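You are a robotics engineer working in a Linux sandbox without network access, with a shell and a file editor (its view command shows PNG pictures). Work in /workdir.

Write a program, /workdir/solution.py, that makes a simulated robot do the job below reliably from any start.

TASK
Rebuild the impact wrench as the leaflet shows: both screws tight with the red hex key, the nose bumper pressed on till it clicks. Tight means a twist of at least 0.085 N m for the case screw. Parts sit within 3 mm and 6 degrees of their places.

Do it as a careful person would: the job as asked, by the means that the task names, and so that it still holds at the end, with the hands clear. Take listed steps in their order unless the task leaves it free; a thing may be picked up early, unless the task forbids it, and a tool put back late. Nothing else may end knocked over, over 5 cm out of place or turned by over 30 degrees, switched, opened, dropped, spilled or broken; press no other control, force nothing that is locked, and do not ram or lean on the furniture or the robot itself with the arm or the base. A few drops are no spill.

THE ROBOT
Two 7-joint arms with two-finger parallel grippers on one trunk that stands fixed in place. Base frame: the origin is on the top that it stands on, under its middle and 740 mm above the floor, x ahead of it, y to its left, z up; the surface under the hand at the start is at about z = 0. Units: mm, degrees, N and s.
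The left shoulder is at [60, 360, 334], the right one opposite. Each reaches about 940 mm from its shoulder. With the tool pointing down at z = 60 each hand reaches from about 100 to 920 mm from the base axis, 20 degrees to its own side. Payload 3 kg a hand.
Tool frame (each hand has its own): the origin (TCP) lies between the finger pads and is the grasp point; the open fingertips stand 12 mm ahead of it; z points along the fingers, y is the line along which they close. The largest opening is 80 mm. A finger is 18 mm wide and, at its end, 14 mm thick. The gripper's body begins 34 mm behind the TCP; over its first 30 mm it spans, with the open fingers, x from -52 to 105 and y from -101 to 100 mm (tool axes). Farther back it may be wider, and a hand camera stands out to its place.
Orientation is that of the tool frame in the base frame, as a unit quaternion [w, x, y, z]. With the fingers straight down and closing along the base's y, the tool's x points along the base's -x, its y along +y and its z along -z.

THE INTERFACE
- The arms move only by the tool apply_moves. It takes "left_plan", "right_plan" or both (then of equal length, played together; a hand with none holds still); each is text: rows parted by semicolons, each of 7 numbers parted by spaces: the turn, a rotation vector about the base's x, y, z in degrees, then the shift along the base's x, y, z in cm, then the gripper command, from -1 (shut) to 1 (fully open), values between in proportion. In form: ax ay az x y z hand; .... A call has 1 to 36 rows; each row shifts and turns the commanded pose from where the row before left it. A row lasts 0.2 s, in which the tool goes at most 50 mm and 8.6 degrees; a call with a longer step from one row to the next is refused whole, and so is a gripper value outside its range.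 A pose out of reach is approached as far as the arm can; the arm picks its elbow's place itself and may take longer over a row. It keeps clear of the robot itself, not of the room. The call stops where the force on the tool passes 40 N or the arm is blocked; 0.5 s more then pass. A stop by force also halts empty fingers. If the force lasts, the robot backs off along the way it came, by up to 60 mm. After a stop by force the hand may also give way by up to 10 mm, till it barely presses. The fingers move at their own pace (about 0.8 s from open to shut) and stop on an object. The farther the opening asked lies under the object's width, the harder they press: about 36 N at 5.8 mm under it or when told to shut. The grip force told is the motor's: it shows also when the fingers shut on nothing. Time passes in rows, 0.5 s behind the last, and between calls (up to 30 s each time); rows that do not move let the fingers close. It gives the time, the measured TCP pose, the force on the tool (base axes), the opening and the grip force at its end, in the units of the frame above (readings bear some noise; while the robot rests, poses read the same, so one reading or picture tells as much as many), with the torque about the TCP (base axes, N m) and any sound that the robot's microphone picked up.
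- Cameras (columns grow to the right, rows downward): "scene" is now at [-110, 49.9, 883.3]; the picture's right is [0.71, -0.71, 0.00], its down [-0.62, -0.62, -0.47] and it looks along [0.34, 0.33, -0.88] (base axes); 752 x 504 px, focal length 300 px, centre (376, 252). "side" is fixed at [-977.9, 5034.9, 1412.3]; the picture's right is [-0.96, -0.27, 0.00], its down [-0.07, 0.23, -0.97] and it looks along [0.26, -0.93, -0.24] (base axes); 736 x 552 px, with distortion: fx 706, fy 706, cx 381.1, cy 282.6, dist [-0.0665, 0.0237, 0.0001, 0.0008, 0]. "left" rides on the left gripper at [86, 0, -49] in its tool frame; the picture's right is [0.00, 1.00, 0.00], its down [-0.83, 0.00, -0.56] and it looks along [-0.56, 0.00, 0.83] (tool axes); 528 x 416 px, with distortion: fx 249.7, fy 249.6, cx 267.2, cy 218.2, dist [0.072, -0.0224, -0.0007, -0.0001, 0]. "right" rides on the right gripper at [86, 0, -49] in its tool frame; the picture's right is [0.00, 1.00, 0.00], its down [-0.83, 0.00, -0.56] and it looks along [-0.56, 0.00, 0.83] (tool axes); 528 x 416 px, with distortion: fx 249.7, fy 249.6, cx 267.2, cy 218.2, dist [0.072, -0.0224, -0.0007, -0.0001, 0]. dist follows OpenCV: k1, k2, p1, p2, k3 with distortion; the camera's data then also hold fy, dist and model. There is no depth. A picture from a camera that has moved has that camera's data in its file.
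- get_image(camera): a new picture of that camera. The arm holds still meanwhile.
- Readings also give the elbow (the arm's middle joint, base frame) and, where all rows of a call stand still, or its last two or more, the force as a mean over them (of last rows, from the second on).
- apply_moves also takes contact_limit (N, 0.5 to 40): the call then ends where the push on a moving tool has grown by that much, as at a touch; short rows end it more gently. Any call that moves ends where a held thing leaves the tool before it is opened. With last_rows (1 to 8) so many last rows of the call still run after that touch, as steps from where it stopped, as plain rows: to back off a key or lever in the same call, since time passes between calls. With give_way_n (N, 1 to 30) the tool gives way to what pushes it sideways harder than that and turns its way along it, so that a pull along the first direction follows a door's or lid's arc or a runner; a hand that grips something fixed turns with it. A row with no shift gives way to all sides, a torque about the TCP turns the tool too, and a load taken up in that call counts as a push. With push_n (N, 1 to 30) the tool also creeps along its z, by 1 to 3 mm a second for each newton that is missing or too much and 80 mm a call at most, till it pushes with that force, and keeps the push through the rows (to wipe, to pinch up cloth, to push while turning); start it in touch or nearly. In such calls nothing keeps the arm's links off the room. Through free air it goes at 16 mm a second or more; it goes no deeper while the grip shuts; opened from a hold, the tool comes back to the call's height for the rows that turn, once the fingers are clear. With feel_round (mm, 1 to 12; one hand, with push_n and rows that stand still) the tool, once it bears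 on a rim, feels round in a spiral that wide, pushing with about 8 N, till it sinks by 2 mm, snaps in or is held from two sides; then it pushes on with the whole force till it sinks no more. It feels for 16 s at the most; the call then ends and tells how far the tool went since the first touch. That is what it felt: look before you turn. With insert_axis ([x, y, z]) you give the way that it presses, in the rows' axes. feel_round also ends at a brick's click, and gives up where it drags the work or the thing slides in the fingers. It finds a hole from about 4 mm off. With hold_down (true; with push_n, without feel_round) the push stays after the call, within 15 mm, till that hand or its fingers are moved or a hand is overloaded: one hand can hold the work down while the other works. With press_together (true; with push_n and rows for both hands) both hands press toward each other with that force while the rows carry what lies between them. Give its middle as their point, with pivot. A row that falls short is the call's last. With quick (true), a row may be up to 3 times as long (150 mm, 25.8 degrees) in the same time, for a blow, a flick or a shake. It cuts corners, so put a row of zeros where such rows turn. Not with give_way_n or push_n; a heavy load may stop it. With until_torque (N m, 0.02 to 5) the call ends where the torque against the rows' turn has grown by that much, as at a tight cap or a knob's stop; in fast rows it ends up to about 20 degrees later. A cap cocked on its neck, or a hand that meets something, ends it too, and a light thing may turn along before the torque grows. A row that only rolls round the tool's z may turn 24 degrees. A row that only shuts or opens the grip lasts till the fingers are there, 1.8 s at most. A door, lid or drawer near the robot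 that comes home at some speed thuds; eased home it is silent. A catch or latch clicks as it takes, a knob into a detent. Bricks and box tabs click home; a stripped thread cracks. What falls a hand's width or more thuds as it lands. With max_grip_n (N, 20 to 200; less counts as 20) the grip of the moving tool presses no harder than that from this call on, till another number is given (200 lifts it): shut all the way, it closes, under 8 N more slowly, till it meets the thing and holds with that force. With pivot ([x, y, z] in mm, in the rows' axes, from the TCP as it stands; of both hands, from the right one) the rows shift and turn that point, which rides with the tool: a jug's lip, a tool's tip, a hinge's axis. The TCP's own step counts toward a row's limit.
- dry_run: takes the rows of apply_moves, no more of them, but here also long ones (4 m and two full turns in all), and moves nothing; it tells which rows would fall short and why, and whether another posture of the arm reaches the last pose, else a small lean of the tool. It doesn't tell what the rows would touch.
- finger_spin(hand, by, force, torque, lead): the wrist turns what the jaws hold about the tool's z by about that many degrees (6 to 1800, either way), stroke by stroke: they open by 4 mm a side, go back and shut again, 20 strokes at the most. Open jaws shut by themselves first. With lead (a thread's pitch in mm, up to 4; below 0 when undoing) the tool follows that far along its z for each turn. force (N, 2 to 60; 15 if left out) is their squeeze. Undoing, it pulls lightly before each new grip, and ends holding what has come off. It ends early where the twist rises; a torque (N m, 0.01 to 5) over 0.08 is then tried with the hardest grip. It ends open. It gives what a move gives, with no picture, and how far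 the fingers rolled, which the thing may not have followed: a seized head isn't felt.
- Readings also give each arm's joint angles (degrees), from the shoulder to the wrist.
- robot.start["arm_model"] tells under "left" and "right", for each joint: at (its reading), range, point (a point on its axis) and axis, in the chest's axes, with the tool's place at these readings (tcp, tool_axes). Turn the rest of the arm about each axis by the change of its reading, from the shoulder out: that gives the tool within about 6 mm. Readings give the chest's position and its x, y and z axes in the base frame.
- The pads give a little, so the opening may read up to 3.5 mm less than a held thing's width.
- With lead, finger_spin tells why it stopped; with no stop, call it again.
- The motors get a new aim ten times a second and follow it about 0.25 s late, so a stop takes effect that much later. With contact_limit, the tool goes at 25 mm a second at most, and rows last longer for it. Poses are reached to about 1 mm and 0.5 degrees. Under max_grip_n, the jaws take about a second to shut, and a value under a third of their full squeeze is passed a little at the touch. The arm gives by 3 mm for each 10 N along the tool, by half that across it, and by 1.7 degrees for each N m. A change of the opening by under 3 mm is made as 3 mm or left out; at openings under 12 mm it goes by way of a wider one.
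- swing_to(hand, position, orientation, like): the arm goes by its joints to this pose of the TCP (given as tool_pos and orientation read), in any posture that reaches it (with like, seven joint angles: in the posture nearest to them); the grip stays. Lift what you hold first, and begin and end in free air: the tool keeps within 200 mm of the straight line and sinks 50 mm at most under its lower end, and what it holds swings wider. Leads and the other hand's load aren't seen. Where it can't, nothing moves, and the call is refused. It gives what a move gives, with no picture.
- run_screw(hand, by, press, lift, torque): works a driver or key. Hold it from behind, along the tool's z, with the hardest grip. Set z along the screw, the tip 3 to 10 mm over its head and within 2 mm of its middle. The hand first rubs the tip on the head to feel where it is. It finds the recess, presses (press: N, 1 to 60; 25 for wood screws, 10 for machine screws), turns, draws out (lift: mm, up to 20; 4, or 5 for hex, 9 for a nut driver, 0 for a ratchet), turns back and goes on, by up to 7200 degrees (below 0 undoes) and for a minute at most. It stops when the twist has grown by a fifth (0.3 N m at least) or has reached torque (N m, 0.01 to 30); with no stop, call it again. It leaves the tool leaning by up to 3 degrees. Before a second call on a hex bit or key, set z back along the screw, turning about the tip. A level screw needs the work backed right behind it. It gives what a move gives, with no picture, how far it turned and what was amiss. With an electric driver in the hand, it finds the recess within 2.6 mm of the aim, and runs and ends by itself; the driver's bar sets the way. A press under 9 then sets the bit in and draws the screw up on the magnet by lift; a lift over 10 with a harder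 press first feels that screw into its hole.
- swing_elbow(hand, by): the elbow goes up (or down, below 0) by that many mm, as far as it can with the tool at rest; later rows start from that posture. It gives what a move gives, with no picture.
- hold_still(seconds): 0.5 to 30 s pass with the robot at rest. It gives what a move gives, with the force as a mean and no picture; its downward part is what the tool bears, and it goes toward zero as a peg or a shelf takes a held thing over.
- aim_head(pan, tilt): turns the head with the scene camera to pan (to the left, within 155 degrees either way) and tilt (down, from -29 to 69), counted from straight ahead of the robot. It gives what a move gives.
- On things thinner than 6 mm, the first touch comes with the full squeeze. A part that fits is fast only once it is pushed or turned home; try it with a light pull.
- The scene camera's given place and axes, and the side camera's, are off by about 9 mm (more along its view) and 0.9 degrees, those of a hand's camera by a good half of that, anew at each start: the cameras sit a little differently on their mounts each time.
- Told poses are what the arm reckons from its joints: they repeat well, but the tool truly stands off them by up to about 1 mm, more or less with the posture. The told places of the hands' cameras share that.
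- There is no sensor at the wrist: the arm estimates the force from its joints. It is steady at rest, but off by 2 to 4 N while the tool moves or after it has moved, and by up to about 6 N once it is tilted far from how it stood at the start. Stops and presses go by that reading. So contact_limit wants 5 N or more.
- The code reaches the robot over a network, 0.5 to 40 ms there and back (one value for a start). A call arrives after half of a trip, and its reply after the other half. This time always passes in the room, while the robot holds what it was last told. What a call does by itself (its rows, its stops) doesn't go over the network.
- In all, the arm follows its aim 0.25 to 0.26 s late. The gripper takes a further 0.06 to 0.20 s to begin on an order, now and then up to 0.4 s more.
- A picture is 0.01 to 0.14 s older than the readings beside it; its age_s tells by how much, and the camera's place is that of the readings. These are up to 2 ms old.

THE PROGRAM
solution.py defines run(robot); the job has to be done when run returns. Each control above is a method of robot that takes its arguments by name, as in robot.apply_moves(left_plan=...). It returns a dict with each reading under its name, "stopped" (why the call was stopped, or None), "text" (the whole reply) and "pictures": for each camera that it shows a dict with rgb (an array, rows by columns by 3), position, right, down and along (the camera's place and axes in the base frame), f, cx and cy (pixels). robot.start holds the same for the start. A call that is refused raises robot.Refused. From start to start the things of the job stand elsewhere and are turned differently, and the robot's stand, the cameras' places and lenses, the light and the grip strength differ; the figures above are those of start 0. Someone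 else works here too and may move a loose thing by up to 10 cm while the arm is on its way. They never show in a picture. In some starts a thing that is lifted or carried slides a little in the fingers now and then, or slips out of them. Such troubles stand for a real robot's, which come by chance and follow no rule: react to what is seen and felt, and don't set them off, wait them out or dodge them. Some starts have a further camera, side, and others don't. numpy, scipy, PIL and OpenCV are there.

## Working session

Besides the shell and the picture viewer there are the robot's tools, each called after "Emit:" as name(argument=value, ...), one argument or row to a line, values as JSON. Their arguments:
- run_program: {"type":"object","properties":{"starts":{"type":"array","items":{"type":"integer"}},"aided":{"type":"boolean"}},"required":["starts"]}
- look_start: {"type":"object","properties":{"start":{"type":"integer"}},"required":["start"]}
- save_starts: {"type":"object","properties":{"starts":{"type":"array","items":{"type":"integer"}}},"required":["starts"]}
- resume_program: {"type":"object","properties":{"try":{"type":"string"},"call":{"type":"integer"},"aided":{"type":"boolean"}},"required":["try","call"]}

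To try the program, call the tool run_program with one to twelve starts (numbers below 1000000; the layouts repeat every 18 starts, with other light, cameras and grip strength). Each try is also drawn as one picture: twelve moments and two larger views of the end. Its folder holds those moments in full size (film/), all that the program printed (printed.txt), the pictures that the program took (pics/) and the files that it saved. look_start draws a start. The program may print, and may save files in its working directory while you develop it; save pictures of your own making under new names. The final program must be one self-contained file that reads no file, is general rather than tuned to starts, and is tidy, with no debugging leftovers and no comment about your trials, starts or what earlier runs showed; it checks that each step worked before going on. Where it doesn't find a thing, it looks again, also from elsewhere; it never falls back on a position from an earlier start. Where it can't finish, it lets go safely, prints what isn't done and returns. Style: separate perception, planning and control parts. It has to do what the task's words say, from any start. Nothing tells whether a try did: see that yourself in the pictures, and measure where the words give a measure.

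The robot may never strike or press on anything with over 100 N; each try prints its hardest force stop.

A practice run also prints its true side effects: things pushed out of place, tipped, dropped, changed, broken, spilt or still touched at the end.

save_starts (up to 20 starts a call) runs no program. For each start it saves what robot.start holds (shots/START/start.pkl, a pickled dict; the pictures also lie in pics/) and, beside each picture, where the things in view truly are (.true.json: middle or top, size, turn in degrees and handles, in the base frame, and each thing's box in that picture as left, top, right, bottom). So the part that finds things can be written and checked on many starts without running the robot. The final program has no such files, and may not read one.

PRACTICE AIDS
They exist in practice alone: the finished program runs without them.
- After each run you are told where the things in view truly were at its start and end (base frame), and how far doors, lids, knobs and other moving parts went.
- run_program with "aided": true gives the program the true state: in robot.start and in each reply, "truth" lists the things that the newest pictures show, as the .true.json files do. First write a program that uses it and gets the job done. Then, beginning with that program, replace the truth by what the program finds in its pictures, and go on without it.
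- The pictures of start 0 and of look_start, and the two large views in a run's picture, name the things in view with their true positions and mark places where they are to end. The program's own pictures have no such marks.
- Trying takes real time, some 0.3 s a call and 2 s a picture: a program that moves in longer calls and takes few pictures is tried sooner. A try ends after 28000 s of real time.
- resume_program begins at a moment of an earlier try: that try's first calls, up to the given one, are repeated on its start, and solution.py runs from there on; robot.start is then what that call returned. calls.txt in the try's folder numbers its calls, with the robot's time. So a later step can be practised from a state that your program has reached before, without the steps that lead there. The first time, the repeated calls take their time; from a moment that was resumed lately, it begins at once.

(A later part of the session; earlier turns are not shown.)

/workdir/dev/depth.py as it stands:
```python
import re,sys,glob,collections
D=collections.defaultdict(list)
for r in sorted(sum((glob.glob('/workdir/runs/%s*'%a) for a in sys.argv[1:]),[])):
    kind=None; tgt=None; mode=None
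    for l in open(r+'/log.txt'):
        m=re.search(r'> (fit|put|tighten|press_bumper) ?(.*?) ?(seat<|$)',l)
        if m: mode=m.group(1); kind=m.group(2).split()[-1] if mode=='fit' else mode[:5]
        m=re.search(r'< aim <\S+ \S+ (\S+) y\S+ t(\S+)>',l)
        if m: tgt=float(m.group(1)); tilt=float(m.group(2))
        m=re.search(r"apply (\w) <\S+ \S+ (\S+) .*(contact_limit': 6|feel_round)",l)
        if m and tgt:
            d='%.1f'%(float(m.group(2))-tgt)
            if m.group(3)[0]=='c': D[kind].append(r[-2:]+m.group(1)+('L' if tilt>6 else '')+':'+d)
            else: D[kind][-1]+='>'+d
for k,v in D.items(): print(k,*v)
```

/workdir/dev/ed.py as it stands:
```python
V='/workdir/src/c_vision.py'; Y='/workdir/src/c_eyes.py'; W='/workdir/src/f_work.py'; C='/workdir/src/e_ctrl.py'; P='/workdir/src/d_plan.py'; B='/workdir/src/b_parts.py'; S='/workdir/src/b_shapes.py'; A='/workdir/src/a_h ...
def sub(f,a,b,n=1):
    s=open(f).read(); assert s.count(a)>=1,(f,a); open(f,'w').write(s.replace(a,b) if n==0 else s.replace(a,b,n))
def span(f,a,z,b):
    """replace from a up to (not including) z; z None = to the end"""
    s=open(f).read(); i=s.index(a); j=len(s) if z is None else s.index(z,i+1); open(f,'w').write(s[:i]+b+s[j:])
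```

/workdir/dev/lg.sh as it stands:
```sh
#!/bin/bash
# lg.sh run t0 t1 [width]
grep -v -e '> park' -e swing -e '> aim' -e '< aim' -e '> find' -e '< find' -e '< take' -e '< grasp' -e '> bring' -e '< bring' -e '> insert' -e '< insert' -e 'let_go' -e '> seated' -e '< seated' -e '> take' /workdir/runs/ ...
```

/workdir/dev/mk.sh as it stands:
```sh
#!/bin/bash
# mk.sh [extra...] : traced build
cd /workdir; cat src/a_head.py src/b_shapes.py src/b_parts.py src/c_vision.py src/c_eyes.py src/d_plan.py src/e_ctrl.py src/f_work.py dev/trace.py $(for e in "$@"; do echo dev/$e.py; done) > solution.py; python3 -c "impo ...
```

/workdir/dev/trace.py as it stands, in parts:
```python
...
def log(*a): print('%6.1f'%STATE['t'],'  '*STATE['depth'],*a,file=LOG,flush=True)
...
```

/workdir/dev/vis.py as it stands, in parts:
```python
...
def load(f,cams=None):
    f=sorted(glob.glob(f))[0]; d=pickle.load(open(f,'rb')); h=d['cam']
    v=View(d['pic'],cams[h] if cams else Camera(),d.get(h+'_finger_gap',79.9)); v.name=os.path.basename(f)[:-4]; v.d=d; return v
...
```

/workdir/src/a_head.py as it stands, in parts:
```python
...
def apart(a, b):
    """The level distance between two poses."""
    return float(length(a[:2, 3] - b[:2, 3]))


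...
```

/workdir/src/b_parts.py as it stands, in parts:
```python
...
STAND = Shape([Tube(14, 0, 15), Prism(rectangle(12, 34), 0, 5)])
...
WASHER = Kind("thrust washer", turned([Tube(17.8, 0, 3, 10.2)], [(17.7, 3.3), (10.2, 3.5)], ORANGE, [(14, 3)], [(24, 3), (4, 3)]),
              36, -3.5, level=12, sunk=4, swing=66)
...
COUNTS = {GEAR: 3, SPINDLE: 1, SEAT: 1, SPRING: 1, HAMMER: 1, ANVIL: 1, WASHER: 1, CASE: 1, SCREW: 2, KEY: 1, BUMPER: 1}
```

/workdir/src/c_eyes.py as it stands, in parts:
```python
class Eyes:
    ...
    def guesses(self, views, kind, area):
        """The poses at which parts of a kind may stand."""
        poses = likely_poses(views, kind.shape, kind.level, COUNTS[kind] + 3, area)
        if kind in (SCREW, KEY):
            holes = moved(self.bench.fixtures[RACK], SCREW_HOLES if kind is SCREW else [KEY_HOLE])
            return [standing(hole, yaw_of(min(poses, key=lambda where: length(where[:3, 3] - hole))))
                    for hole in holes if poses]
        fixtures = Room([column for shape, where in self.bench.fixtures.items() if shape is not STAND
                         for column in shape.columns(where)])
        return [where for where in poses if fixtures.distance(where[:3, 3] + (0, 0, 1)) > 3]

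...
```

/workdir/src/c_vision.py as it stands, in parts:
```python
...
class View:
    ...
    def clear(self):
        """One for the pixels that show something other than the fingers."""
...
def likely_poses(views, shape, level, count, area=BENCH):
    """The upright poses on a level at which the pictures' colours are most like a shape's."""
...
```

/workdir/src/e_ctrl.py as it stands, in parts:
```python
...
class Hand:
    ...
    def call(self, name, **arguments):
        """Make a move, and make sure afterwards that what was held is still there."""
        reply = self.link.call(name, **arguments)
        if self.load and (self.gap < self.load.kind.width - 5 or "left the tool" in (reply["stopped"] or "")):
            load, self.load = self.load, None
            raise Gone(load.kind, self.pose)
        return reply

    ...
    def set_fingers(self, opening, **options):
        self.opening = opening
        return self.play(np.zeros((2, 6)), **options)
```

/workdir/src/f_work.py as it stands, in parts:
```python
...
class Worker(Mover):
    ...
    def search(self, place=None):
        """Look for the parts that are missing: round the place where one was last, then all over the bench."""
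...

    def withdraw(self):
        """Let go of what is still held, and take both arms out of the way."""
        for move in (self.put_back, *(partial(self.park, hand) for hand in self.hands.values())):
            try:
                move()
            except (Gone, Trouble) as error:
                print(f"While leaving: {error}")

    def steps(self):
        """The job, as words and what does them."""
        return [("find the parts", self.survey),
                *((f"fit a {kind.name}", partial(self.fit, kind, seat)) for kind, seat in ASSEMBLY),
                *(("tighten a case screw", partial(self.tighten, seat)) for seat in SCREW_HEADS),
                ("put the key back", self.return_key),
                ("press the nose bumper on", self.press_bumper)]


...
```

```bash
cd /workdir; bash dev/lg.sh 030_start46 299 380 150 | grep -v "M fixture" | cut -c1-170 | head -60; python3 dev/depth.py 030; grep -h "run_s" runs/030*/log.txt | sed -e 's/.*torque.: 0.15}//' | cut -c1-200
```

```text
 299.4 #225 r <302.6 137.2 31.4 y-23.5 t0.3> F [ 0.9 0.1 -1.9] gap 18.4 
 300.9 #227 r <302.3 137 111.3 y-23.5 t0.3> F [ 0.6 0 -1.6] gap 0 : the held thing left the tool
 300.9 !! grasp Gone('the square drive anvil does not stay where it is meant to be')
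 300.9 !! take Gone('the square drive anvil does not stay where it is meant to be')
 300.9 !! fit Gone('the square drive anvil does not stay where it is meant to be')
 301.9 #229 r <302.4 136.8 142 y-23.5 t0.3> F [ 0.7 1 -1.3] gap 0 
 301.9 > search <302.3 137 111.3 y-23.5 t0.3>
 315 #234 l <345.3 137.6 250.8 y0.1 t34.2> F [-1.3 -1.7 0.8] gap 80.1 
 315 STOCK + anvil<299.3 139.1 0 y19.6 t0> err[-1.7 1.1 -0.5] yaw-0 tilt0
 315 > fit square drive anvil seat<0 0 20 y-0 t0>
 315 > grasp anvil<299.3 139.1 0 y19.6 t0> Reach(left <299.3 139.1 26 y-70.4 t0> hover106 c33 q[ 42 -13 1 170 1 23 -28.])
 321.2 #237 l <299.6 139.7 131.7 y-70.5 t0.1> F [1.6 0.4 0.3] gap 34.7 
 321.2 M square drive anvil m0.70 [ 1.2 -0.7 0 -0 -0 0.5] err[-0.5 0.4 -0.5] yaw0 tilt0
 323.8 #239 l <299.9 138 73.3 y-70 t0.1> F [-0.9 -0.3 -1.3] gap 34.7 
 323.8 M square drive anvil m0.69 [ 0 -0.6 0 -0 -0 -0.1] err[-0.5 -0.2 -0.5] yaw0 tilt0
 326.4 #242 l <300.1 138.4 26.5 y-70 t0.1> F [-1.3 0.9 -0.6] gap 34.7 {cl: 8} 
 327.8 #243 l <300.1 138.4 26.5 y-69.5 t0.1> F [0 0.6 0.4] gap 18.4 
 328.5 #244 l <299.8 138.5 31.2 y-69.5 t0.1> F [-0.2 0.1 -3.1] gap 18.4 
 331.3 #246 l <300.4 138.2 146 y-69.5 t0.1> F [-0.2 1 -1.3] gap 0 heard: thud | : the held thing left the tool
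 331.3 !! grasp Gone('the square drive anvil does not stay where it is meant to be')
 331.3 !! take Gone('the square drive anvil does not stay where it is meant to be')
 331.3 !! fit Gone('the square drive anvil does not stay where it is meant to be')
 331.3 > search <300.4 138.2 146 y-69.5 t0.1>
 332.1 !! search Trouble('the left arm was stopped: stopped (left hand): the held thing left the tool; the commanded pose is now the measured one')
 332.1 > fit square drive anvil seat<0 0 20 y-0 t0>
 332.1 M square drive anvil m0.00 [ 0 0 0 0 0 -8.] err[ -16 -236.9 130.5] yaw64 tilt0
 342 M square drive anvil m0.21 [-2.7 2.7 -0.1 -0.6 -0.5 -9.4] err[ -18.8 -233.9 130.4] yaw63 tilt0
 347.1 M square drive anvil m0.20 [ 2.5 0.2 -0.4 -0.6 0.3 -3.2] err[ -13.3 -236.5 130.1] yaw69 tilt0
 347.1 > search
 357.9 #260 l <437.7 378.7 250.6 y-29.7 t34.4> F [-1 -1.1 2.7] gap 79.7 
gear 44r:0.9 44rL:1.1 44r:7.5 46l:-0.1 46l:6.9 46l:-0.3
spindle 44r:0.7 46r:-0.4
seat 44rL:0.9 46r:-0.2
spring 44rL:-1.2 46r:-0.2
hammer 44r:0.9 46r:0.4
anvil 44r:0.5 46r:0.2
washer 44r:2.7 46l:-0.7
case 44r:31.2 44r:1.0 46l:30.5 46l:-0.1
screw 44r:1.0 44l:0.2 46l:18.6 46lL:0.6
put 44l:0.0 46rL:0.5 46l:-0.4 46lL:0.1
press 44l:0.5 46r:0.5
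  turned: 654.0
  turned: 181.0
  turned: 0.0 | stopped: the bit has found no recess
  turned: 311.0
  turned: 0.0 | stopped: the bit has found no recess
  turned: 5.0 | stopped: the twist has grown
  turned: 481.0
  turned: 441.0
  turned: 52.0 | stopped: the twist has grown
  turned: 183.0 | stopped: the work gives way under the push
  turned: 393.0
  turned: 394.0
  turned: 383.0
  turned: 4.0 | stopped: the twist has grown
  turned: 0.0 | stopped: the bit has found no recess
  turned: 852.0
  turned: 141.0
  turned: 121.0
  turned: 0.0 | stopped: the bit has found no recess
  turned: 232.0 | stopped: the twist has grown
```

```bash
cd /workdir; cat > dev/drops.py <<'E'
import re,sys,glob
for r in sorted(sum((glob.glob('/workdir/runs/%s*'%a) for a in sys.argv[1:]),[])):
    try: L=open(r+'/log.txt').read().split('\n')
    except OSError: continue
    kind=None; held=None; t0=0
    for l in L:
        m=re.search(r'> grasp (\w+)<(\S+) (\S+) (\S+)',l)
        if m: kind=m.group(1); p0=[float(x) for x in m.groups()[1:]]; held=None; n=0
        m=re.search(r'^\s*(\S+)\s+#(\d+) (\w+) (\w) <(\S+) (\S+) (\S+) .* gap (\S+)',l)
        if m and kind:
            t,c,what,side,x,y,z,g=m.groups()
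            if held is None and 'contact_limit' not in l and float(z)<p0[2]+115 and what=='apply' and 'prev' in globals() and "'contact_limit': 8" in prev: held=float(g); t0=float(t); z0=float(z); s0=side
            elif held and side==s0 and float(g)<held-5:
                print(r[-11:],kind,'#'+c,what,'dt %.1f'%(float(t)-t0),'up %.0f'%(float(z)-z0),'aside %.0f'%((float(x)-p0[0])**2+(float(y)-p0[1])**2)**.5,'thud'*('thud' in l)); held=0
            elif held and side==s0 and float(g)>held+4: held=0
            prev=l
E
python3 dev/drops.py 02 03
cat > /tmp/e.py <<'E'
exec(open('/workdir/dev/ed.py').read())
sub(C,'''            load, self.load = self.load, None
            raise Gone''','''            load, self.load = self.load, None
            self.set_fingers(load.kind.release)
            raise Gone''')
span(W,'    def withdraw(','    def steps','''    def withdraw(self):
        """Let go of what is still held, and lift the hands clear."""
        for move in (self.put_back, *(partial(self.rise, hand, 330) for hand in self.hands.values())):
            try:
                move()
            except (Gone, Trouble) as error:
                print(f"While leaving: {error}")

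''')
sub(Y,'''        poses = likely_poses(views, kind.shape, kind.level, COUNTS[kind] + 3, area)
''','''        poses = likely_poses(views, kind.shape, kind.level, COUNTS[kind] + 3, area)
        if kind is WASHER and STAND in self.bench.fixtures:
            poses = [where for where in poses if apart(where, self.bench.fixtures[STAND]) < 6]
            poses += likely_poses(views, kind.shape, 0, 2, area)
''')
E
python3 /tmp/e.py; bash dev/mk.sh
```

```text
022_start28 anvil #222 apply dt 1.1 up 0 aside 1 
022_start33 gear #35 apply dt 2.1 up -1 aside 4 
022_start33 spindle #115 apply dt 2.1 up 2 aside 1 
022_start33 spring #168 apply dt 1.4 up -0 aside 0 
022_start33 washer #248 apply dt 0.9 up 14 aside 7 
023_start29 seat #150 apply dt 1.1 up 0 aside 4 
023_start29 spring #180 apply dt 2.0 up -1 aside 1 
023_start29 hammer #211 apply dt 1.8 up -0 aside 1 
023_start29 anvil #240 apply dt 1.9 up -1 aside 1 
023_start30 case #34 apply dt 1.3 up -0 aside 0 
023_start30 gear #108 apply dt 1.3 up 1 aside 0 
023_start30 spindle #135 apply dt 2.0 up -1 aside 1 
023_start30 seat #163 apply dt 2.0 up -1 aside 0 
023_start33 gear #59 apply dt 1.3 up 0 aside 0 
023_start33 seat #139 apply dt 1.2 up 0 aside 1 
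023_start33 spring #166 apply dt 1.3 up -0 aside 0 
023_start33 hammer #192 apply dt 1.4 up -0 aside 1 
023_start33 anvil #219 apply dt 1.3 up 0 aside 1 
023_start33 case #277 apply dt 2.1 up 1 aside 1 
024_start29 gear #64 apply dt 2.1 up -1 aside 1 
024_start29 gear #96 apply dt 1.9 up 0 aside 1 
024_start29 seat #156 apply dt 1.8 up 0 aside 4 
024_start29 spring #184 apply dt 1.3 up 0 aside 0 
024_start29 hammer #217 apply dt 2.8 up -1 aside 1 
024_start29 case #298 apply dt 1.9 up -1 aside 0 
024_start30 gear #58 apply dt 1.1 up -0 aside 4 
024_start30 gear #110 apply dt 1.1 up 0 aside 1 
024_start30 spring #189 apply dt 1.8 up -0 aside 1 
024_start30 hammer #214 apply dt 1.6 up 0 aside 0 
024_start30 screw #353 apply dt 1.3 up 0 aside 3 
024_start30 key #394 apply dt 1.4 up 0 aside 0 
024_start30 bumper #476 apply dt 1.6 up 0 aside 1 
024_start31 spindle #112 apply dt 2.1 up 1 aside 1 
024_start31 seat #143 apply dt 1.3 up 0 aside 1 
024_start31 spring #170 apply dt 1.3 up -0 aside 0 
024_start31 hammer #196 apply dt 2.1 up -2 aside 1 
024_start31 case #280 apply dt 2.0 up 0 aside 1 
024_start31 screw #314 apply dt 1.4 up -0 aside 3 
024_start31 screw #343 apply dt 2.1 up 1 aside 7 
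024_start32 gear #34 apply dt 1.3 up 0 aside 0 
024_start32 gear #88 apply dt 1.3 up -0 aside 1 
024_start32 seat #146 apply dt 1.1 up -0 aside 4 
024_start32 anvil #221 apply dt 1.3 up -0 aside 1 
024_start33 gear #59 apply dt 1.3 up 0 aside 0 
024_start33 hammer #193 apply dt 1.3 up -0 aside 0 
024_start33 screw #303 apply dt 1.3 up -0 aside 3 
024_start33 screw #331 apply dt 1.4 up -0 aside 7 
024_start34 spindle #108 apply dt 1.1 up -0 aside 1 
024_start34 screw #290 apply dt 1.4 up -0 aside 3 
024_start34 screw #318 apply dt 1.4 up -1 aside 7 
024_start34 key #348 apply dt 1.3 up -0 aside 0 
024_start35 gear #60 apply dt 2.3 up -1 aside 0 
024_start35 spindle #112 apply dt 1.6 up 0 aside 0 
024_start35 anvil #219 apply dt 1.9 up -2 aside 1 
024_start35 screw #331 apply dt 1.3 up 0 aside 7 
024_start35 key #361 apply dt 1.1 up 0 aside 1 
026_start36 hammer #222 apply dt 2.8 up 120 aside 2 thud
027_start38 case #480 apply dt 1.3 up -0 aside 0 
027_start38 bumper #658 apply dt 2.0 up 0 aside 1 
028_start41 washer #310 apply dt 1.8 up 0 aside 2 
028_start45 gear #49 apply dt 1.3 up -0 aside 2 
028_start45 anvil #285 apply dt 1.4 up -0 aside 5 
028_start46 gear #48 apply dt 1.3 up 0 aside 2 
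028_start46 seat #150 apply dt 1.3 up -0 aside 4 
028_start46 hammer #201 apply dt 1.6 up -0 aside 4 
028_start46 hammer #270 swing dt 4.5 up 192 aside 154 thud
028_start49 gear #99 swing dt 5.2 up 171 aside 20 thud
028_start51 spring #180 apply dt 1.3 up -1 aside 1 
029_start41 gear #50 apply dt 1.3 up 0 aside 2 
029_start44 spring #178 apply dt 1.7 up 0 aside 5 
029_start44 anvil #301 apply dt 1.4 up -0 aside 1 
029_start44 case #354 apply dt 1.5 up -1 aside 2 
029_start44 key #448 apply dt 1.7 up 47 aside 1 
029_start45 key #394 apply dt 1.3 up -1 aside 7 
029_start46 anvil #231 apply dt 1.9 up 66 aside 1 
030_start46 gear #95 apply dt 1.1 up -1 aside 3 
030_start46 spindle #126 apply dt 1.4 up 0 aside 3 
030_start46 anvil #227 apply dt 2.2 up 84 aside 3 
030_start46 anvil #246 apply dt 3.5 up 120 aside 1 thud
030_start46 key #562 apply dt 1.1 up 1 aside 5 
```

Emit:
run_program(
  starts=[54,55,56,57,58,60],
  aided=true,
)

```text
start 54: the program ran to its end; ended at 1645 s after 938 calls; force stops 1, the hardest at 46 N; side effects: none; picture: runs/031_start54/film.png
truly, at the start (base frame, mm): planet gear middle [369.0, 388.0, 5.0], turned -153.0 degrees; planet gear middle [140.0, 166.0, 5.0], turned -161.0 degrees; planet gear middle [236.0, 452.0, 5.0], turned -137.0 degrees; ring gear spindle middle [432.0, 508.0, 34.0], turned -16.0 degrees; spring seat middle [292.0, 497.0, 6.0], turned 2.0 degrees; hammer spring middle [356.0, 245.0, 11.0], turned -99.0 degrees; striking hammer middle [270.0, 278.0, 13.0], turned 108.0 degrees; square drive anvil middle [142.0, 467.0, 25.0], turned 94.0 degrees; thrust washer middle [290.0, 25.0, 14.0], turned -90.0 degrees; hammer case middle [382.0, 14.0, 46.0], turned -49.0 degrees; case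 screw middle [225.0, -35.0, 40.0], turned -90.0 degrees; nose bumper middle [327.0, -100.0, 6.0], turned 65.0 degrees; leaflet middle [609.0, 209.0, 133.0], turned -96.0 degrees; red hex key middle [225.0, -160.0, 62.0], turned 0.0 degrees
truly, at the end (base frame, mm): planet gear middle [278.0, 162.0, 75.0], turned 88.0 degrees; planet gear middle [298.0, 150.0, 75.0], turned -116.0 degrees; planet gear middle [278.0, 139.0, 75.0], turned 149.0 degrees; ring gear spindle middle [283.0, 150.0, 104.0], turned -29.0 degrees; spring seat middle [283.0, 150.0, 92.0], turned -55.0 degrees; hammer spring middle [283.0, 150.0, 100.0], turned -112.0 degrees; striking hammer middle [283.0, 150.0, 125.0], turned 92.0 degrees; square drive anvil middle [283.0, 150.0, 155.0], turned -89.0 degrees; thrust washer middle [283.0, 150.0, 140.0], turned 156.0 degrees; hammer case middle [283.0, 150.0, 116.0], turned -88.0 degrees; case screw middle [285.0, 109.0, 100.0], turned -14.0 degrees; case screw middle [262.0, -96.0, 28.0], turned -79.0 degrees; nose bumper middle [283.0, 150.0, 154.0], turned 112.0 degrees; red hex key middle [224.0, -160.0, 62.0], turned 0.0 degrees; leaflet middle [609.0, 209.0, 133.0], turned -96.0 degrees
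t402 #264 Trouble the grip is out of reach
t637 #434 Trouble the case screw does not go in
t779 #519 Trouble the case screw does not go in
t890 #595 Gone the case screw does not stay where it is meant to be
t1030 #682 Trouble could not bring the case screw to its place
t1112 #737 Trouble could not bring the case screw to its place
t1161 #766 Gone the case screw does not stay where it is meant to be

start 55: the program ran to its end; ended at 1400 s after 896 calls; force stops 1, the hardest at 47 N; side effects: none; picture: runs/031_start55/film.png
truly, at the start (base frame, mm): planet gear middle [342.0, 286.0, 5.0], turned -98.0 degrees; planet gear middle [319.0, 37.0, 5.0], turned -115.0 degrees; planet gear middle [466.0, 53.0, 5.0], turned -98.0 degrees; ring gear spindle middle [253.0, 35.0, 34.0], turned 1.0 degrees; spring seat middle [264.0, 209.0, 6.0], turned -27.0 degrees; hammer spring middle [167.0, 55.0, 11.0], turned 23.0 degrees; striking hammer middle [394.0, -225.0, 13.0], turned 168.0 degrees; square drive anvil middle [428.0, 115.0, 25.0], turned -31.0 degrees; thrust washer middle [290.0, -225.0, 14.0], turned -90.0 degrees; hammer case middle [117.0, -171.0, 46.0], turned 116.0 degrees; case screw middle [225.0, -335.0, 40.0], turned -90.0 degrees; nose bumper middle [376.0, -333.0, 6.0], turned -123.0 degrees; red hex key middle [225.0, -410.0, 62.0], turned 0.0 degrees; leaflet middle [669.0, -145.0, 133.0], turned -85.0 degrees
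truly, at the end (base frame, mm): ring gear spindle middle [284.0, -99.0, 104.0], turned 104.0 degrees; spring seat middle [284.0, -99.0, 92.0], turned -105.0 degrees; hammer spring middle [285.0, -99.0, 100.0], turned 18.0 degrees; striking hammer middle [284.0, -99.0, 125.0], turned -95.0 degrees; square drive anvil middle [284.0, -99.0, 155.0], turned -85.0 degrees; hammer case middle [284.0, -100.0, 116.0], turned 130.0 degrees; case screw middle [309.0, -131.0, 100.0], turned -94.0 degrees; case screw middle [253.0, -330.0, 28.0], turned 122.0 degrees; nose bumper middle [284.0, -100.0, 154.0], turned -49.0 degrees; red hex key middle [224.0, -411.0, 62.0], turned 0.0 degrees
t183 #129 Gone the ring gear spindle does not stay where it is meant to be
t334 #249 Gone the square drive anvil does not stay where it is meant to be
t522 #388 Trouble the case screw does not go in
t669 #487 Gone the case screw does not stay where it is meant to be
t895 #615 Trouble the case screw does not go in
t912 #628 Gone the case screw does not stay where it is meant to be
t1107 #746 Trouble the case screw is not to be seen

start 56: the program ran to its end; ended at 957 s after 481 calls; force stops 0; side effects: none; picture: runs/031_start56/film.png
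truly, at the start (base frame, mm): planet gear middle [488.0, 207.0, 5.0], turned 170.0 degrees; planet gear middle [204.0, -68.0, 5.0], turned -76.0 degrees; planet gear middle [524.0, 251.0, 5.0], turned -5.0 degrees; ring gear spindle middle [336.0, 144.0, 34.0], turned -145.0 degrees; spring seat middle [157.0, 127.0, 6.0], turned 157.0 degrees; hammer spring middle [102.0, 217.0, 11.0], turned -16.0 degrees; striking hammer middle [296.0, 279.0, 13.0], turned 177.0 degrees; square drive anvil middle [506.0, 84.0, 25.0], turned 147.0 degrees; thrust washer middle [290.0, -125.0, 14.0], turned -90.0 degrees; hammer case middle [379.0, -139.0, 46.0], turned -172.0 degrees; nose bumper middle [349.0, -284.0, 6.0], turned -13.0 degrees; leaflet middle [648.0, -86.0, 133.0], turned -91.0 degrees; red hex key middle [225.0, -310.0, 62.0], turned 0.0 degrees
truly, at the end (base frame, mm): ring gear spindle middle [285.0, 0.0, 104.0], turned 81.0 degrees; striking hammer middle [285.0, -1.0, 125.0], turned 91.0 degrees; square drive anvil middle [285.0, 0.0, 155.0], turned -88.0 degrees; thrust washer middle [285.0, 0.0, 140.0], turned -149.0 degrees; hammer case middle [285.0, 1.0, 116.0], turned -89.0 degrees; case screw middle [285.0, 41.0, 100.0], turned -148.0 degrees; case screw middle [285.0, -41.0, 100.0], turned -111.0 degrees; nose bumper middle [285.0, 1.0, 154.0], turned -88.0 degrees; red hex key middle [226.0, -308.0, 62.0], turned 0.0 degrees; leaflet middle [648.0, -86.0, 133.0], turned -91.0 degrees

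start 57: the program ran to its end; ended at 1443 s after 776 calls; force stops 0; side effects: none; picture: runs/031_start57/film.png
truly, at the start (base frame, mm): planet gear middle [439.0, 302.0, 5.0], turned 36.0 degrees; planet gear middle [178.0, -97.0, 5.0], turned 59.0 degrees; planet gear middle [249.0, 314.0, 5.0], turned -80.0 degrees; ring gear spindle middle [277.0, 156.0, 34.0], turned -15.0 degrees; spring seat middle [455.0, 249.0, 6.0], turned -81.0 degrees; hammer spring middle [357.0, 87.0, 11.0], turned -61.0 degrees; striking hammer middle [128.0, 69.0, 13.0], turned 69.0 degrees; square drive anvil middle [383.0, 146.0, 25.0], turned -81.0 degrees; thrust washer middle [290.0, -125.0, 14.0], turned -90.0 degrees; hammer case middle [428.0, -174.0, 46.0], turned 30.0 degrees; case screw middle [225.0, -185.0, 40.0], turned -90.0 degrees; case screw middle [225.0, -235.0, 40.0], turned -90.0 degrees; nose bumper middle [380.0, -304.0, 6.0], turned 151.0 degrees; leaflet middle [639.0, 85.0, 133.0], turned -92.0 degrees
truly, at the end (base frame, mm): planet gear middle [278.0, -12.0, 75.0], turned 142.0 degrees; planet gear middle [298.0, 0.0, 75.0], turned 74.0 degrees; planet gear middle [278.0, 12.0, 75.0], turned -111.0 degrees; ring gear spindle middle [285.0, 0.0, 104.0], turned -104.0 degrees; spring seat middle [286.0, 0.0, 92.0], turned -65.0 degrees; hammer spring middle [286.0, 0.0, 100.0], turned -74.0 degrees; striking hammer middle [286.0, 0.0, 125.0], turned -89.0 degrees; square drive anvil middle [285.0, 0.0, 155.0], turned -78.0 degrees; thrust washer middle [285.0, 0.0, 140.0], turned -137.0 degrees; hammer case middle [285.0, -1.0, 116.0], turned 91.0 degrees; case screw middle [285.0, 41.0, 103.0], turned -94.0 degrees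; case screw middle [285.0, -41.0, 105.0], turned -60.0 degrees; nose bumper middle [380.0, -304.0, 6.0], turned 151.0 degrees
t942 #473 Trouble a screw does not come tight
t997 #506 Gone the red hex key does not stay where it is meant to be
t1182 #617 Trouble the red hex key is not to be seen
t1269 #669 Trouble the red hex key is not to be seen
t1354 #721 Trouble the red hex key is not to be seen
t1442 #773 Trouble the red hex key is not to be seen
t1442 #773 Trouble the red hex key is not to be seen
Stopped because the red hex key is not to be seen. Not done: tighten a case screw; tighten a case screw; put the key back; press the nose bumper on.

start 58: the program ran to its end; ended at 1028 s after 462 calls; force stops 0; side effects: none; picture: runs/031_start58/film.png
truly, at the start (base frame, mm): planet gear middle [342.0, -67.0, 5.0], turned -78.0 degrees; planet gear middle [267.0, 423.0, 5.0], turned 43.0 degrees; planet gear middle [375.0, 253.0, 5.0], turned -38.0 degrees; ring gear spindle middle [180.0, 171.0, 34.0], turned 32.0 degrees; spring seat middle [395.0, 355.0, 6.0], turned 111.0 degrees; hammer spring middle [207.0, 336.0, 11.0], turned 138.0 degrees; striking hammer middle [295.0, 260.0, 13.0], turned -59.0 degrees; square drive anvil middle [457.0, 284.0, 25.0], turned 90.0 degrees; thrust washer middle [290.0, -25.0, 14.0], turned -90.0 degrees; hammer case middle [404.0, -173.0, 46.0], turned -146.0 degrees; case screw middle [225.0, -85.0, 40.0], turned -90.0 degrees; nose bumper middle [416.0, -25.0, 6.0], turned -149.0 degrees; leaflet middle [609.0, 131.0, 133.0], turned -89.0 degrees; red hex key middle [225.0, -210.0, 62.0], turned 0.0 degrees
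truly, at the end (base frame, mm): planet gear middle [278.0, 111.0, 75.0], turned -108.0 degrees; planet gear middle [278.0, 88.0, 75.0], turned -61.0 degrees; planet gear middle [298.0, 100.0, 75.0], turned -67.0 degrees; ring gear spindle middle [284.0, 100.0, 104.0], turned -74.0 degrees; spring seat middle [284.0, 101.0, 92.0], turned 5.0 degrees; hammer spring middle [284.0, 100.0, 100.0], turned 118.0 degrees; striking hammer middle [284.0, 100.0, 125.0], turned -90.0 degrees; square drive anvil middle [284.0, 101.0, 155.0], turned 89.0 degrees; thrust washer middle [284.0, 101.0, 140.0], turned 29.0 degrees; hammer case middle [285.0, 101.0, 116.0], turned -90.0 degrees; case screw middle [285.0, 141.0, 100.0], turned -60.0 degrees; case screw middle [285.0, 59.0, 100.0], turned -100.0 degrees; nose bumper middle [285.0, 101.0, 154.0], turned -135.0 degrees; red hex key middle [224.0, -210.0, 62.0], turned 0.0 degrees; leaflet middle [609.0, 131.0, 133.0], turned -89.0 degrees

start 60: the program ran to its end; ended at 1106 s after 478 calls; force stops 0; side effects: none; picture: runs/031_start60/film.png
truly, at the start (base frame, mm): planet gear middle [169.0, -58.0, 5.0], turned -123.0 degrees; planet gear middle [261.0, 234.0, 5.0], turned -21.0 degrees; planet gear middle [367.0, -90.0, 5.0], turned -95.0 degrees; ring gear spindle middle [112.0, -11.0, 34.0], turned -176.0 degrees; spring seat middle [277.0, 176.0, 6.0], turned -145.0 degrees; hammer spring middle [137.0, 122.0, 11.0], turned -83.0 degrees; striking hammer middle [433.0, 150.0, 13.0], turned -147.0 degrees; square drive anvil middle [239.0, 376.0, 25.0], turned -111.0 degrees; thrust washer middle [290.0, -125.0, 14.0], turned -90.0 degrees; hammer case middle [79.0, -158.0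, 46.0], turned -163.0 degrees; case screw middle [225.0, -185.0, 40.0], turned -90.0 degrees; nose bumper middle [391.0, -225.0, 6.0], turned 94.0 degrees; red hex key middle [225.0, -310.0, 62.0], turned 0.0 degrees; leaflet middle [624.0, -55.0, 133.0], turned -87.0 degrees
truly, at the end (base frame, mm): planet gear middle [278.0, 12.0, 75.0], turned 162.0 degrees; planet gear middle [298.0, 0.0, 75.0], turned -20.0 degrees; ring gear spindle middle [286.0, 0.0, 104.0], turned -155.0 degrees; spring seat middle [286.0, 1.0, 92.0], turned -160.0 degrees; hammer spring middle [286.0, 0.0, 100.0], turned -82.0 degrees; striking hammer middle [286.0, 0.0, 125.0], turned 90.0 degrees; square drive anvil middle [285.0, 0.0, 155.0], turned 90.0 degrees; thrust washer middle [285.0, 1.0, 140.0], turned 150.0 degrees; hammer case middle [285.0, 1.0, 116.0], turned -90.0 degrees; case screw middle [285.0, 41.0, 100.0], turned -117.0 degrees; case screw middle [285.0, -41.0, 100.0], turned -95.0 degrees; nose bumper middle [285.0, 1.0, 154.0], turned 20.0 degrees; red hex key middle [224.0, -309.0, 62.0], turned 0.0 degrees; leaflet middle [624.0, -55.0, 133.0], turned -87.0 degrees
```

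```bash
cd /workdir; rm dev/drops.py; cat > dev/lg.sh <<'E'
#!/bin/bash
# lg.sh run t0 t1 [width]
grep -v -e '> park' -e swing -e '> aim' -e '< aim' -e '> find' -e '< find' -e '< take' -e '< grasp' -e '> bring' -e '< bring' -e '> insert' -e '< insert' -e 'let_go' -e '> seated' -e '< seated' -e '> take' -e '!! take' -e '!! fit' /workdir/runs/$1*/log.txt | awk -v a=${2:-0} -v b=${3:-99999} '$1>=a && $1<=b' | sed -e "s/'contact_limit'/cl/; s/  */ /g; s/'push_n'/push/; s/'feel_round'/feel/; s/the [a-z]* tool went since the first touch/went/; s/stopped in row [0-9]* ([a-z]* hand)//; s/apply //; s/measure /M /; s/\.0\b//g; s/\. / /g; s/stops so far: [0-9]*, the hardest at [0-9]* N//; s/{'by.*15}//; s/^ //; s/^\([0-9]*\)\.[0-9]/\1/; s/-0\([] >]\)/0\1/g; s/\[ /[/g; s/: TOUCH/T/" | cut -c1-${4:-170}
E
bash dev/lg.sh 031_start54 520 640 150 | grep -v "M case screw" | cut -c1-150 | head -70
```

```text
521 #359 l <380.2 449.4 92.2 y-135.2 t0.4> F [-0.5 -1 1.7] gap 47.6 {cl: 8} 
522 #360 l <380.1 449.5 92.2 y-135.2 t0.1> F [-0.9 -2.3 6.3] gap 31.6 
523 #361 l <379.6 449.6 96.1 y-135.2 t0.1> F [1.2 -1.9 -1.6] gap 31.6 
524 #363 l <379 448.8 212.1 y-135.2 t0.1> F [0.4 0.2 -3.4] gap 31.6 
528 grip m0.75 [0.1 0.1 -0.1 -0.1 0 0.2] err[-0.4 0.7 0.1] yaw0 tilt0
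528 M fixture m0.87 [0.2 -0.3 -0.2 0 0 -0.4] <285.1 150 69.8 y-0.2 t0>
529 #368 l <285.2 150 277.4 y119.7 t0.2> F [0.7 0.6 -1.4] gap 31.6 
529 grip m0.74 [0.1 0.1 -0.1 -0.1 0 0.2] err[0.4 -0.4 0.2] yaw0 tilt0
529 M fixture m0.88 [0.3 -0.4 -0.2 0 0 -0.5] <285.2 149.8 69.8 y-0.4 t0>
530 #370 l <285.1 150.1 275.2 y119.7 t0.2> F [0 -0.1 -2.8] gap 31.6 
530 MISS case l 0.60 tool -0.59 0.06 grip -0.56 0.13 tilt 0
538 #371 l <284.7 150.4 193.1 y119.7 t0.2> F [1.3 -1.6 -1 ] gap 31.6 {cl: 6} 
542 #372 l <284.4 150.5 162.5 y119.7 t0.2> F [-0.7 -0.8 -3.5] gap 31.6 {cl: 6} T
543 #373 l <284.4 150.5 162.5 y119.7 t0.2> F [-0.2 -0.1 -0.8] gap 39.6 
544 #374 l <284.7 150 176.9 y119.7 t0.3> F [0.8 1.5 0.9] gap 39.6 
545 #376 l <284.6 150.4 217.3 y119.7 t0.3> F [0.1 -1.3 -0.5] gap 39.6 
545 M hammer case m0.69 [0 0.1 -0.1 -0.1 0 -0.1] err[-0.4 0.3 -0.6] yaw0 tilt0
545 > fit case screw seat<41 0 -1 y0 t0>
545 > grasp screw<225 -34.9 4 y0 t0> Reach(left <225 -31.9 79 y-90 t0> hover72 c47 q[95 -1 -28 152 -1 29 -22.])
555 #380 l <225.6 -31.8 151.5 y-89.9 t0.2> F [1.3 -0.7 -0.9] gap 25.7 
556 #382 l <224.8 -32.2 124.9 y-89.9 t0.2> F [0.2 -0.5 0.4] gap 25.7 
559 #385 l <224.7 -31.9 78.4 y-89.8 t0.4> F [0.2 0.4 1 ] gap 25.7 {cl: 8} 
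560 #386 l <224.7 -31.9 78.5 y-89.8 t0.4> F [0.3 0.4 1 ] gap 8.8 
562 #387 l <224.5 -31.8 124.8 y-89.8 t0.4> F [-1.3 0.4 -0.1] gap 8.8 
563 #389 l <224.6 -31.6 194.3 y-89.8 t0.4> F [1 -0.5 -0.8] gap 8.8 
565 grip m0.85 [-0.1 -0.4 0.2 -0.2 -0.5 0 ] err[0 -0.1 0.6] yaw0 tilt0
565 M hammer case m0.63 [0 0.2 0.2 0 0 0.2] err[-0.4 0.4 -0.3] yaw0 tilt0
568 #393 l <284.7 112.4 208.3 y-90.2 t1> F [0.9 0.1 0.3] gap 8.8 
568 grip m0.84 [0 -0.4 0.1 -0.2 0 0 ] err[-0.1 0.2 -0.2] yaw0 tilt1
568 M hammer case m0.65 [-0.1 0.3 0.3 0 0 0 ] err[-0.5 0.5 -0.2] yaw0 tilt0
569 #395 l <284.8 112.3 206.4 y-90.2 t0.7> F [0.7 0.2 -0.1] gap 8.8 
569 MISS screw l 0.65 tool 0.26 -0.60 grip -0.19 0.13 tilt 0
572 #396 l <284.5 125.5 190.9 y-90.4 t0.3> F [-0.3 -0.6 1.8] gap 8.8 {cl: 6} T
573 #397 l <284.5 124.9 190.1 y-90.5 t0.3> F [-1.1 -0.3 6.6] gap 9 {push: 7} 
573 grip m0.68 [0 -0.4 -0.2 0.2 -0.1 0 ] err[-0.6 6.3 0.2] yaw0 tilt10
581 #399 l <285.5 120.6 181.5 y-89.5 t0.8> F [2 -0.6 0 ] gap 9 {push: 10, feel: 3} went: [0.7, -4.5, -8.6] | : it sank and bears again, or is held fro
581 grip m0.69 [0 -0.4 0 0.2 -0.3 0 ] err[-0.4 3 0.4] yaw0 tilt6
582 #401 l <285.2 120.8 208.9 y-89.5 t0.8> F [-0.4 0.7 -0.7] gap 9 
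583 #403 l <285.2 120.7 265.1 y-89.5 t0.8> F [-0.6 0.5 -1.4] gap 8.8 
584 grip m0.74 [0 -0.5 0 0.2 -0.4 0 ] err[-0.6 2.5 0.2] yaw0 tilt5
584 M hammer case m0.67 [0.3 2.6 0 0 0 1.3] err[-0.1 -0.2 -0.5] yaw0 tilt0
586 #407 l <285 115.1 208.6 y-89.4 t1> F [-0.1 -0.3 -0.2] gap 8.8 
586 grip m0.79 [0 -0.4 0 0.2 -0.4 0 ] err[0.4 2.5 0.7] yaw0 tilt4
586 M hammer case m0.67 [0.7 2.6 0.3 0 0 1.1] err[0.3 -0.2 -0.2] yaw0 tilt0
587 #409 l <285.1 115.2 206.8 y-89.4 t1> F [-0.1 -0.3 -1 ] gap 8.8 
587 MISS screw l 0.59 tool 0.35 0.48 grip -2.45 -0.40 tilt 4
589 #410 l <285.4 114.6 204 y-89.4 t1> F [-0.6 -0.7 0.9] gap 8.8 {cl: 6} T
590 #411 l <285.5 114.5 204 y-89.4 t0.9> F [-1.9 -0.6 8.4] gap 8.8 {push: 7} 
590 grip m0.80 [0 -0.5 0 0.3 -0.4 0 ] err[-0.5 2.6 -0.1] yaw0 tilt4
607 #413 l <283 114.5 201.6 y-88.1 t0.9> F [-0.3 -0.2 6.2] gap 8.7 {push: 10, feel: 3} went: [-2.5, 0.3, -2.4]
607 grip m0.53 [0 0.1 -0.2 -0.8 0 0 ] err[-0.3 3.1 -2.2] yaw0 tilt5
608 #415 l <282.3 115.7 204.8 y-89 t1.1> F [1.3 -0.6 -2.9] gap 8.7 
609 #417 l <282 115.4 264.4 y-89 t1.1> F [0.4 -2.2 0 ] gap 8.7 
610 grip m0.63 [0 -0.1 -2.2 -0.9 -9.5 0 ] err[0.1 -3.1 0.8] yaw0 tilt5
610 M hammer case m0.67 [0.4 2.6 0.1 0 0 1.3] err[0 -0.2 -0.4] yaw0 tilt0
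611 grip m0.75 [0.1 -0.2 0 -0.5 0.8 0 ] err[-0.5 -1.7 0.1] yaw0 tilt5
611 M hammer case m0.70 [0.3 2.9 -0.1 0 0 1.2] err[-0.1 0.1 -0.6] yaw0 tilt0
613 #424 l <284.6 114.7 206.2 y-89.5 t8.8> F [-0.8 -1.6 1.6] gap 8.7 
613 grip m0.77 [0 -0.2 0 -0.5 0.5 0 ] err[-0.1 -1.8 0.1] yaw0 tilt4
613 M hammer case m0.67 [0.5 2.5 0.1 0 0 1.6] err[0.1 -0.3 -0.4] yaw0 tilt0
614 #426 l <285.3 113.5 204.4 y-88.7 t9.4> F [0.4 -0.7 1.8] gap 8.7 
614 MISS screw l 4.61 tool 4.42 1.13 grip 1.73 0.12 tilt 4
616 #427 l <285.3 113.6 202.2 y-88.9 t9.2> F [-0.3 -0.7 2.6] gap 8.7 {cl: 6} T
618 #428 l <285.8 113 202.2 y-88.9 t9.2> F [-0.2 -0.9 7.1] gap 8.7 {push: 7} 
618 grip m0.77 [0 -0.3 0 0.1 0.6 0 ] err[0.4 -3.2 0.2] yaw0 tilt6
634 #430 l <287.2 114.8 199.8 y-90.1 t9.1> F [-1.9 -2.3 8.3] gap 8.5 {push: 10, feel: 3} went: [1.5, 1.9, -2.2]
634 grip m0.63 [0 -0.7 -0.3 0.7 0.1 0 ] err[-0.1 -2.4 -1.8] yaw0 tilt5
635 #432 l <287 115.6 203.2 y-89.1 t9.1> F [-0.8 0.5 1.3] gap 8.5 
636 #434 l <286.5 116.1 262 y-89.1 t8.9> F [0.4 -0.1 -1.1] gap 8.5 
636 !! insert Trouble('the case screw does not go in')
```

```bash
cd /workdir; wc -l src/*.py; ls; ls tries 2>/dev/null | tail -8; cat dev/mk.sh dev/ed.py dev/lg.sh
```

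```text
  100 src/a_head.py
  186 src/b_parts.py
  157 src/b_shapes.py
  153 src/c_eyes.py
  281 src/c_vision.py
  609 src/d_plan.py
  135 src/e_ctrl.py
  403 src/f_work.py
 2024 total
dev
m.png
m0.png
m1.png
m2.png
pics
runs
shots
solution.py
src
start0
#!/bin/bash
# mk.sh [extra...] : traced build
cd /workdir; cat src/a_head.py src/b_shapes.py src/b_parts.py src/c_vision.py src/c_eyes.py src/d_plan.py src/e_ctrl.py src/f_work.py dev/trace.py $(for e in "$@"; do echo dev/$e.py; done) > solution.py; python3 -c "import ast;ast.parse(open('solution.py').read())"
V='/workdir/src/c_vision.py'; Y='/workdir/src/c_eyes.py'; W='/workdir/src/f_work.py'; C='/workdir/src/e_ctrl.py'; P='/workdir/src/d_plan.py'; B='/workdir/src/b_parts.py'; S='/workdir/src/b_shapes.py'; A='/workdir/src/a_head.py'; T='/workdir/dev/trace.py'
def sub(f,a,b,n=1):
    s=open(f).read(); assert s.count(a)>=1,(f,a); open(f,'w').write(s.replace(a,b) if n==0 else s.replace(a,b,n))
def span(f,a,z,b):
    """replace from a up to (not including) z; z None = to the end"""
    s=open(f).read(); i=s.index(a); j=len(s) if z is None else s.index(z,i+1); open(f,'w').write(s[:i]+b+s[j:])
#!/bin/bash
# lg.sh run t0 t1 [width]
grep -v -e '> park' -e swing -e '> aim' -e '< aim' -e '> find' -e '< find' -e '< take' -e '< grasp' -e '> bring' -e '< bring' -e '> insert' -e '< insert' -e 'let_go' -e '> seated' -e '< seated' -e '> take' -e '!! take' -e '!! fit' /workdir/runs/$1*/log.txt | awk -v a=${2:-0} -v b=${3:-99999} '$1>=a && $1<=b' | sed -e "s/'contact_limit'/cl/; s/  */ /g; s/'push_n'/push/; s/'feel_round'/feel/; s/the [a-z]* tool went since the first touch/went/; s/stopped in row [0-9]* ([a-z]* hand)//; s/apply //; s/measure /M /; s/\.0\b//g; s/\. / /g; s/stops so far: [0-9]*, the hardest at [0-9]* N//; s/{'by.*15}//; s/^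 //; s/^\([0-9]*\)\.[0-9]/\1/; s/-0\([] >]\)/0\1/g; s/\[ /[/g; s/: TOUCH/T/" | cut -c1-${4:-170}
```

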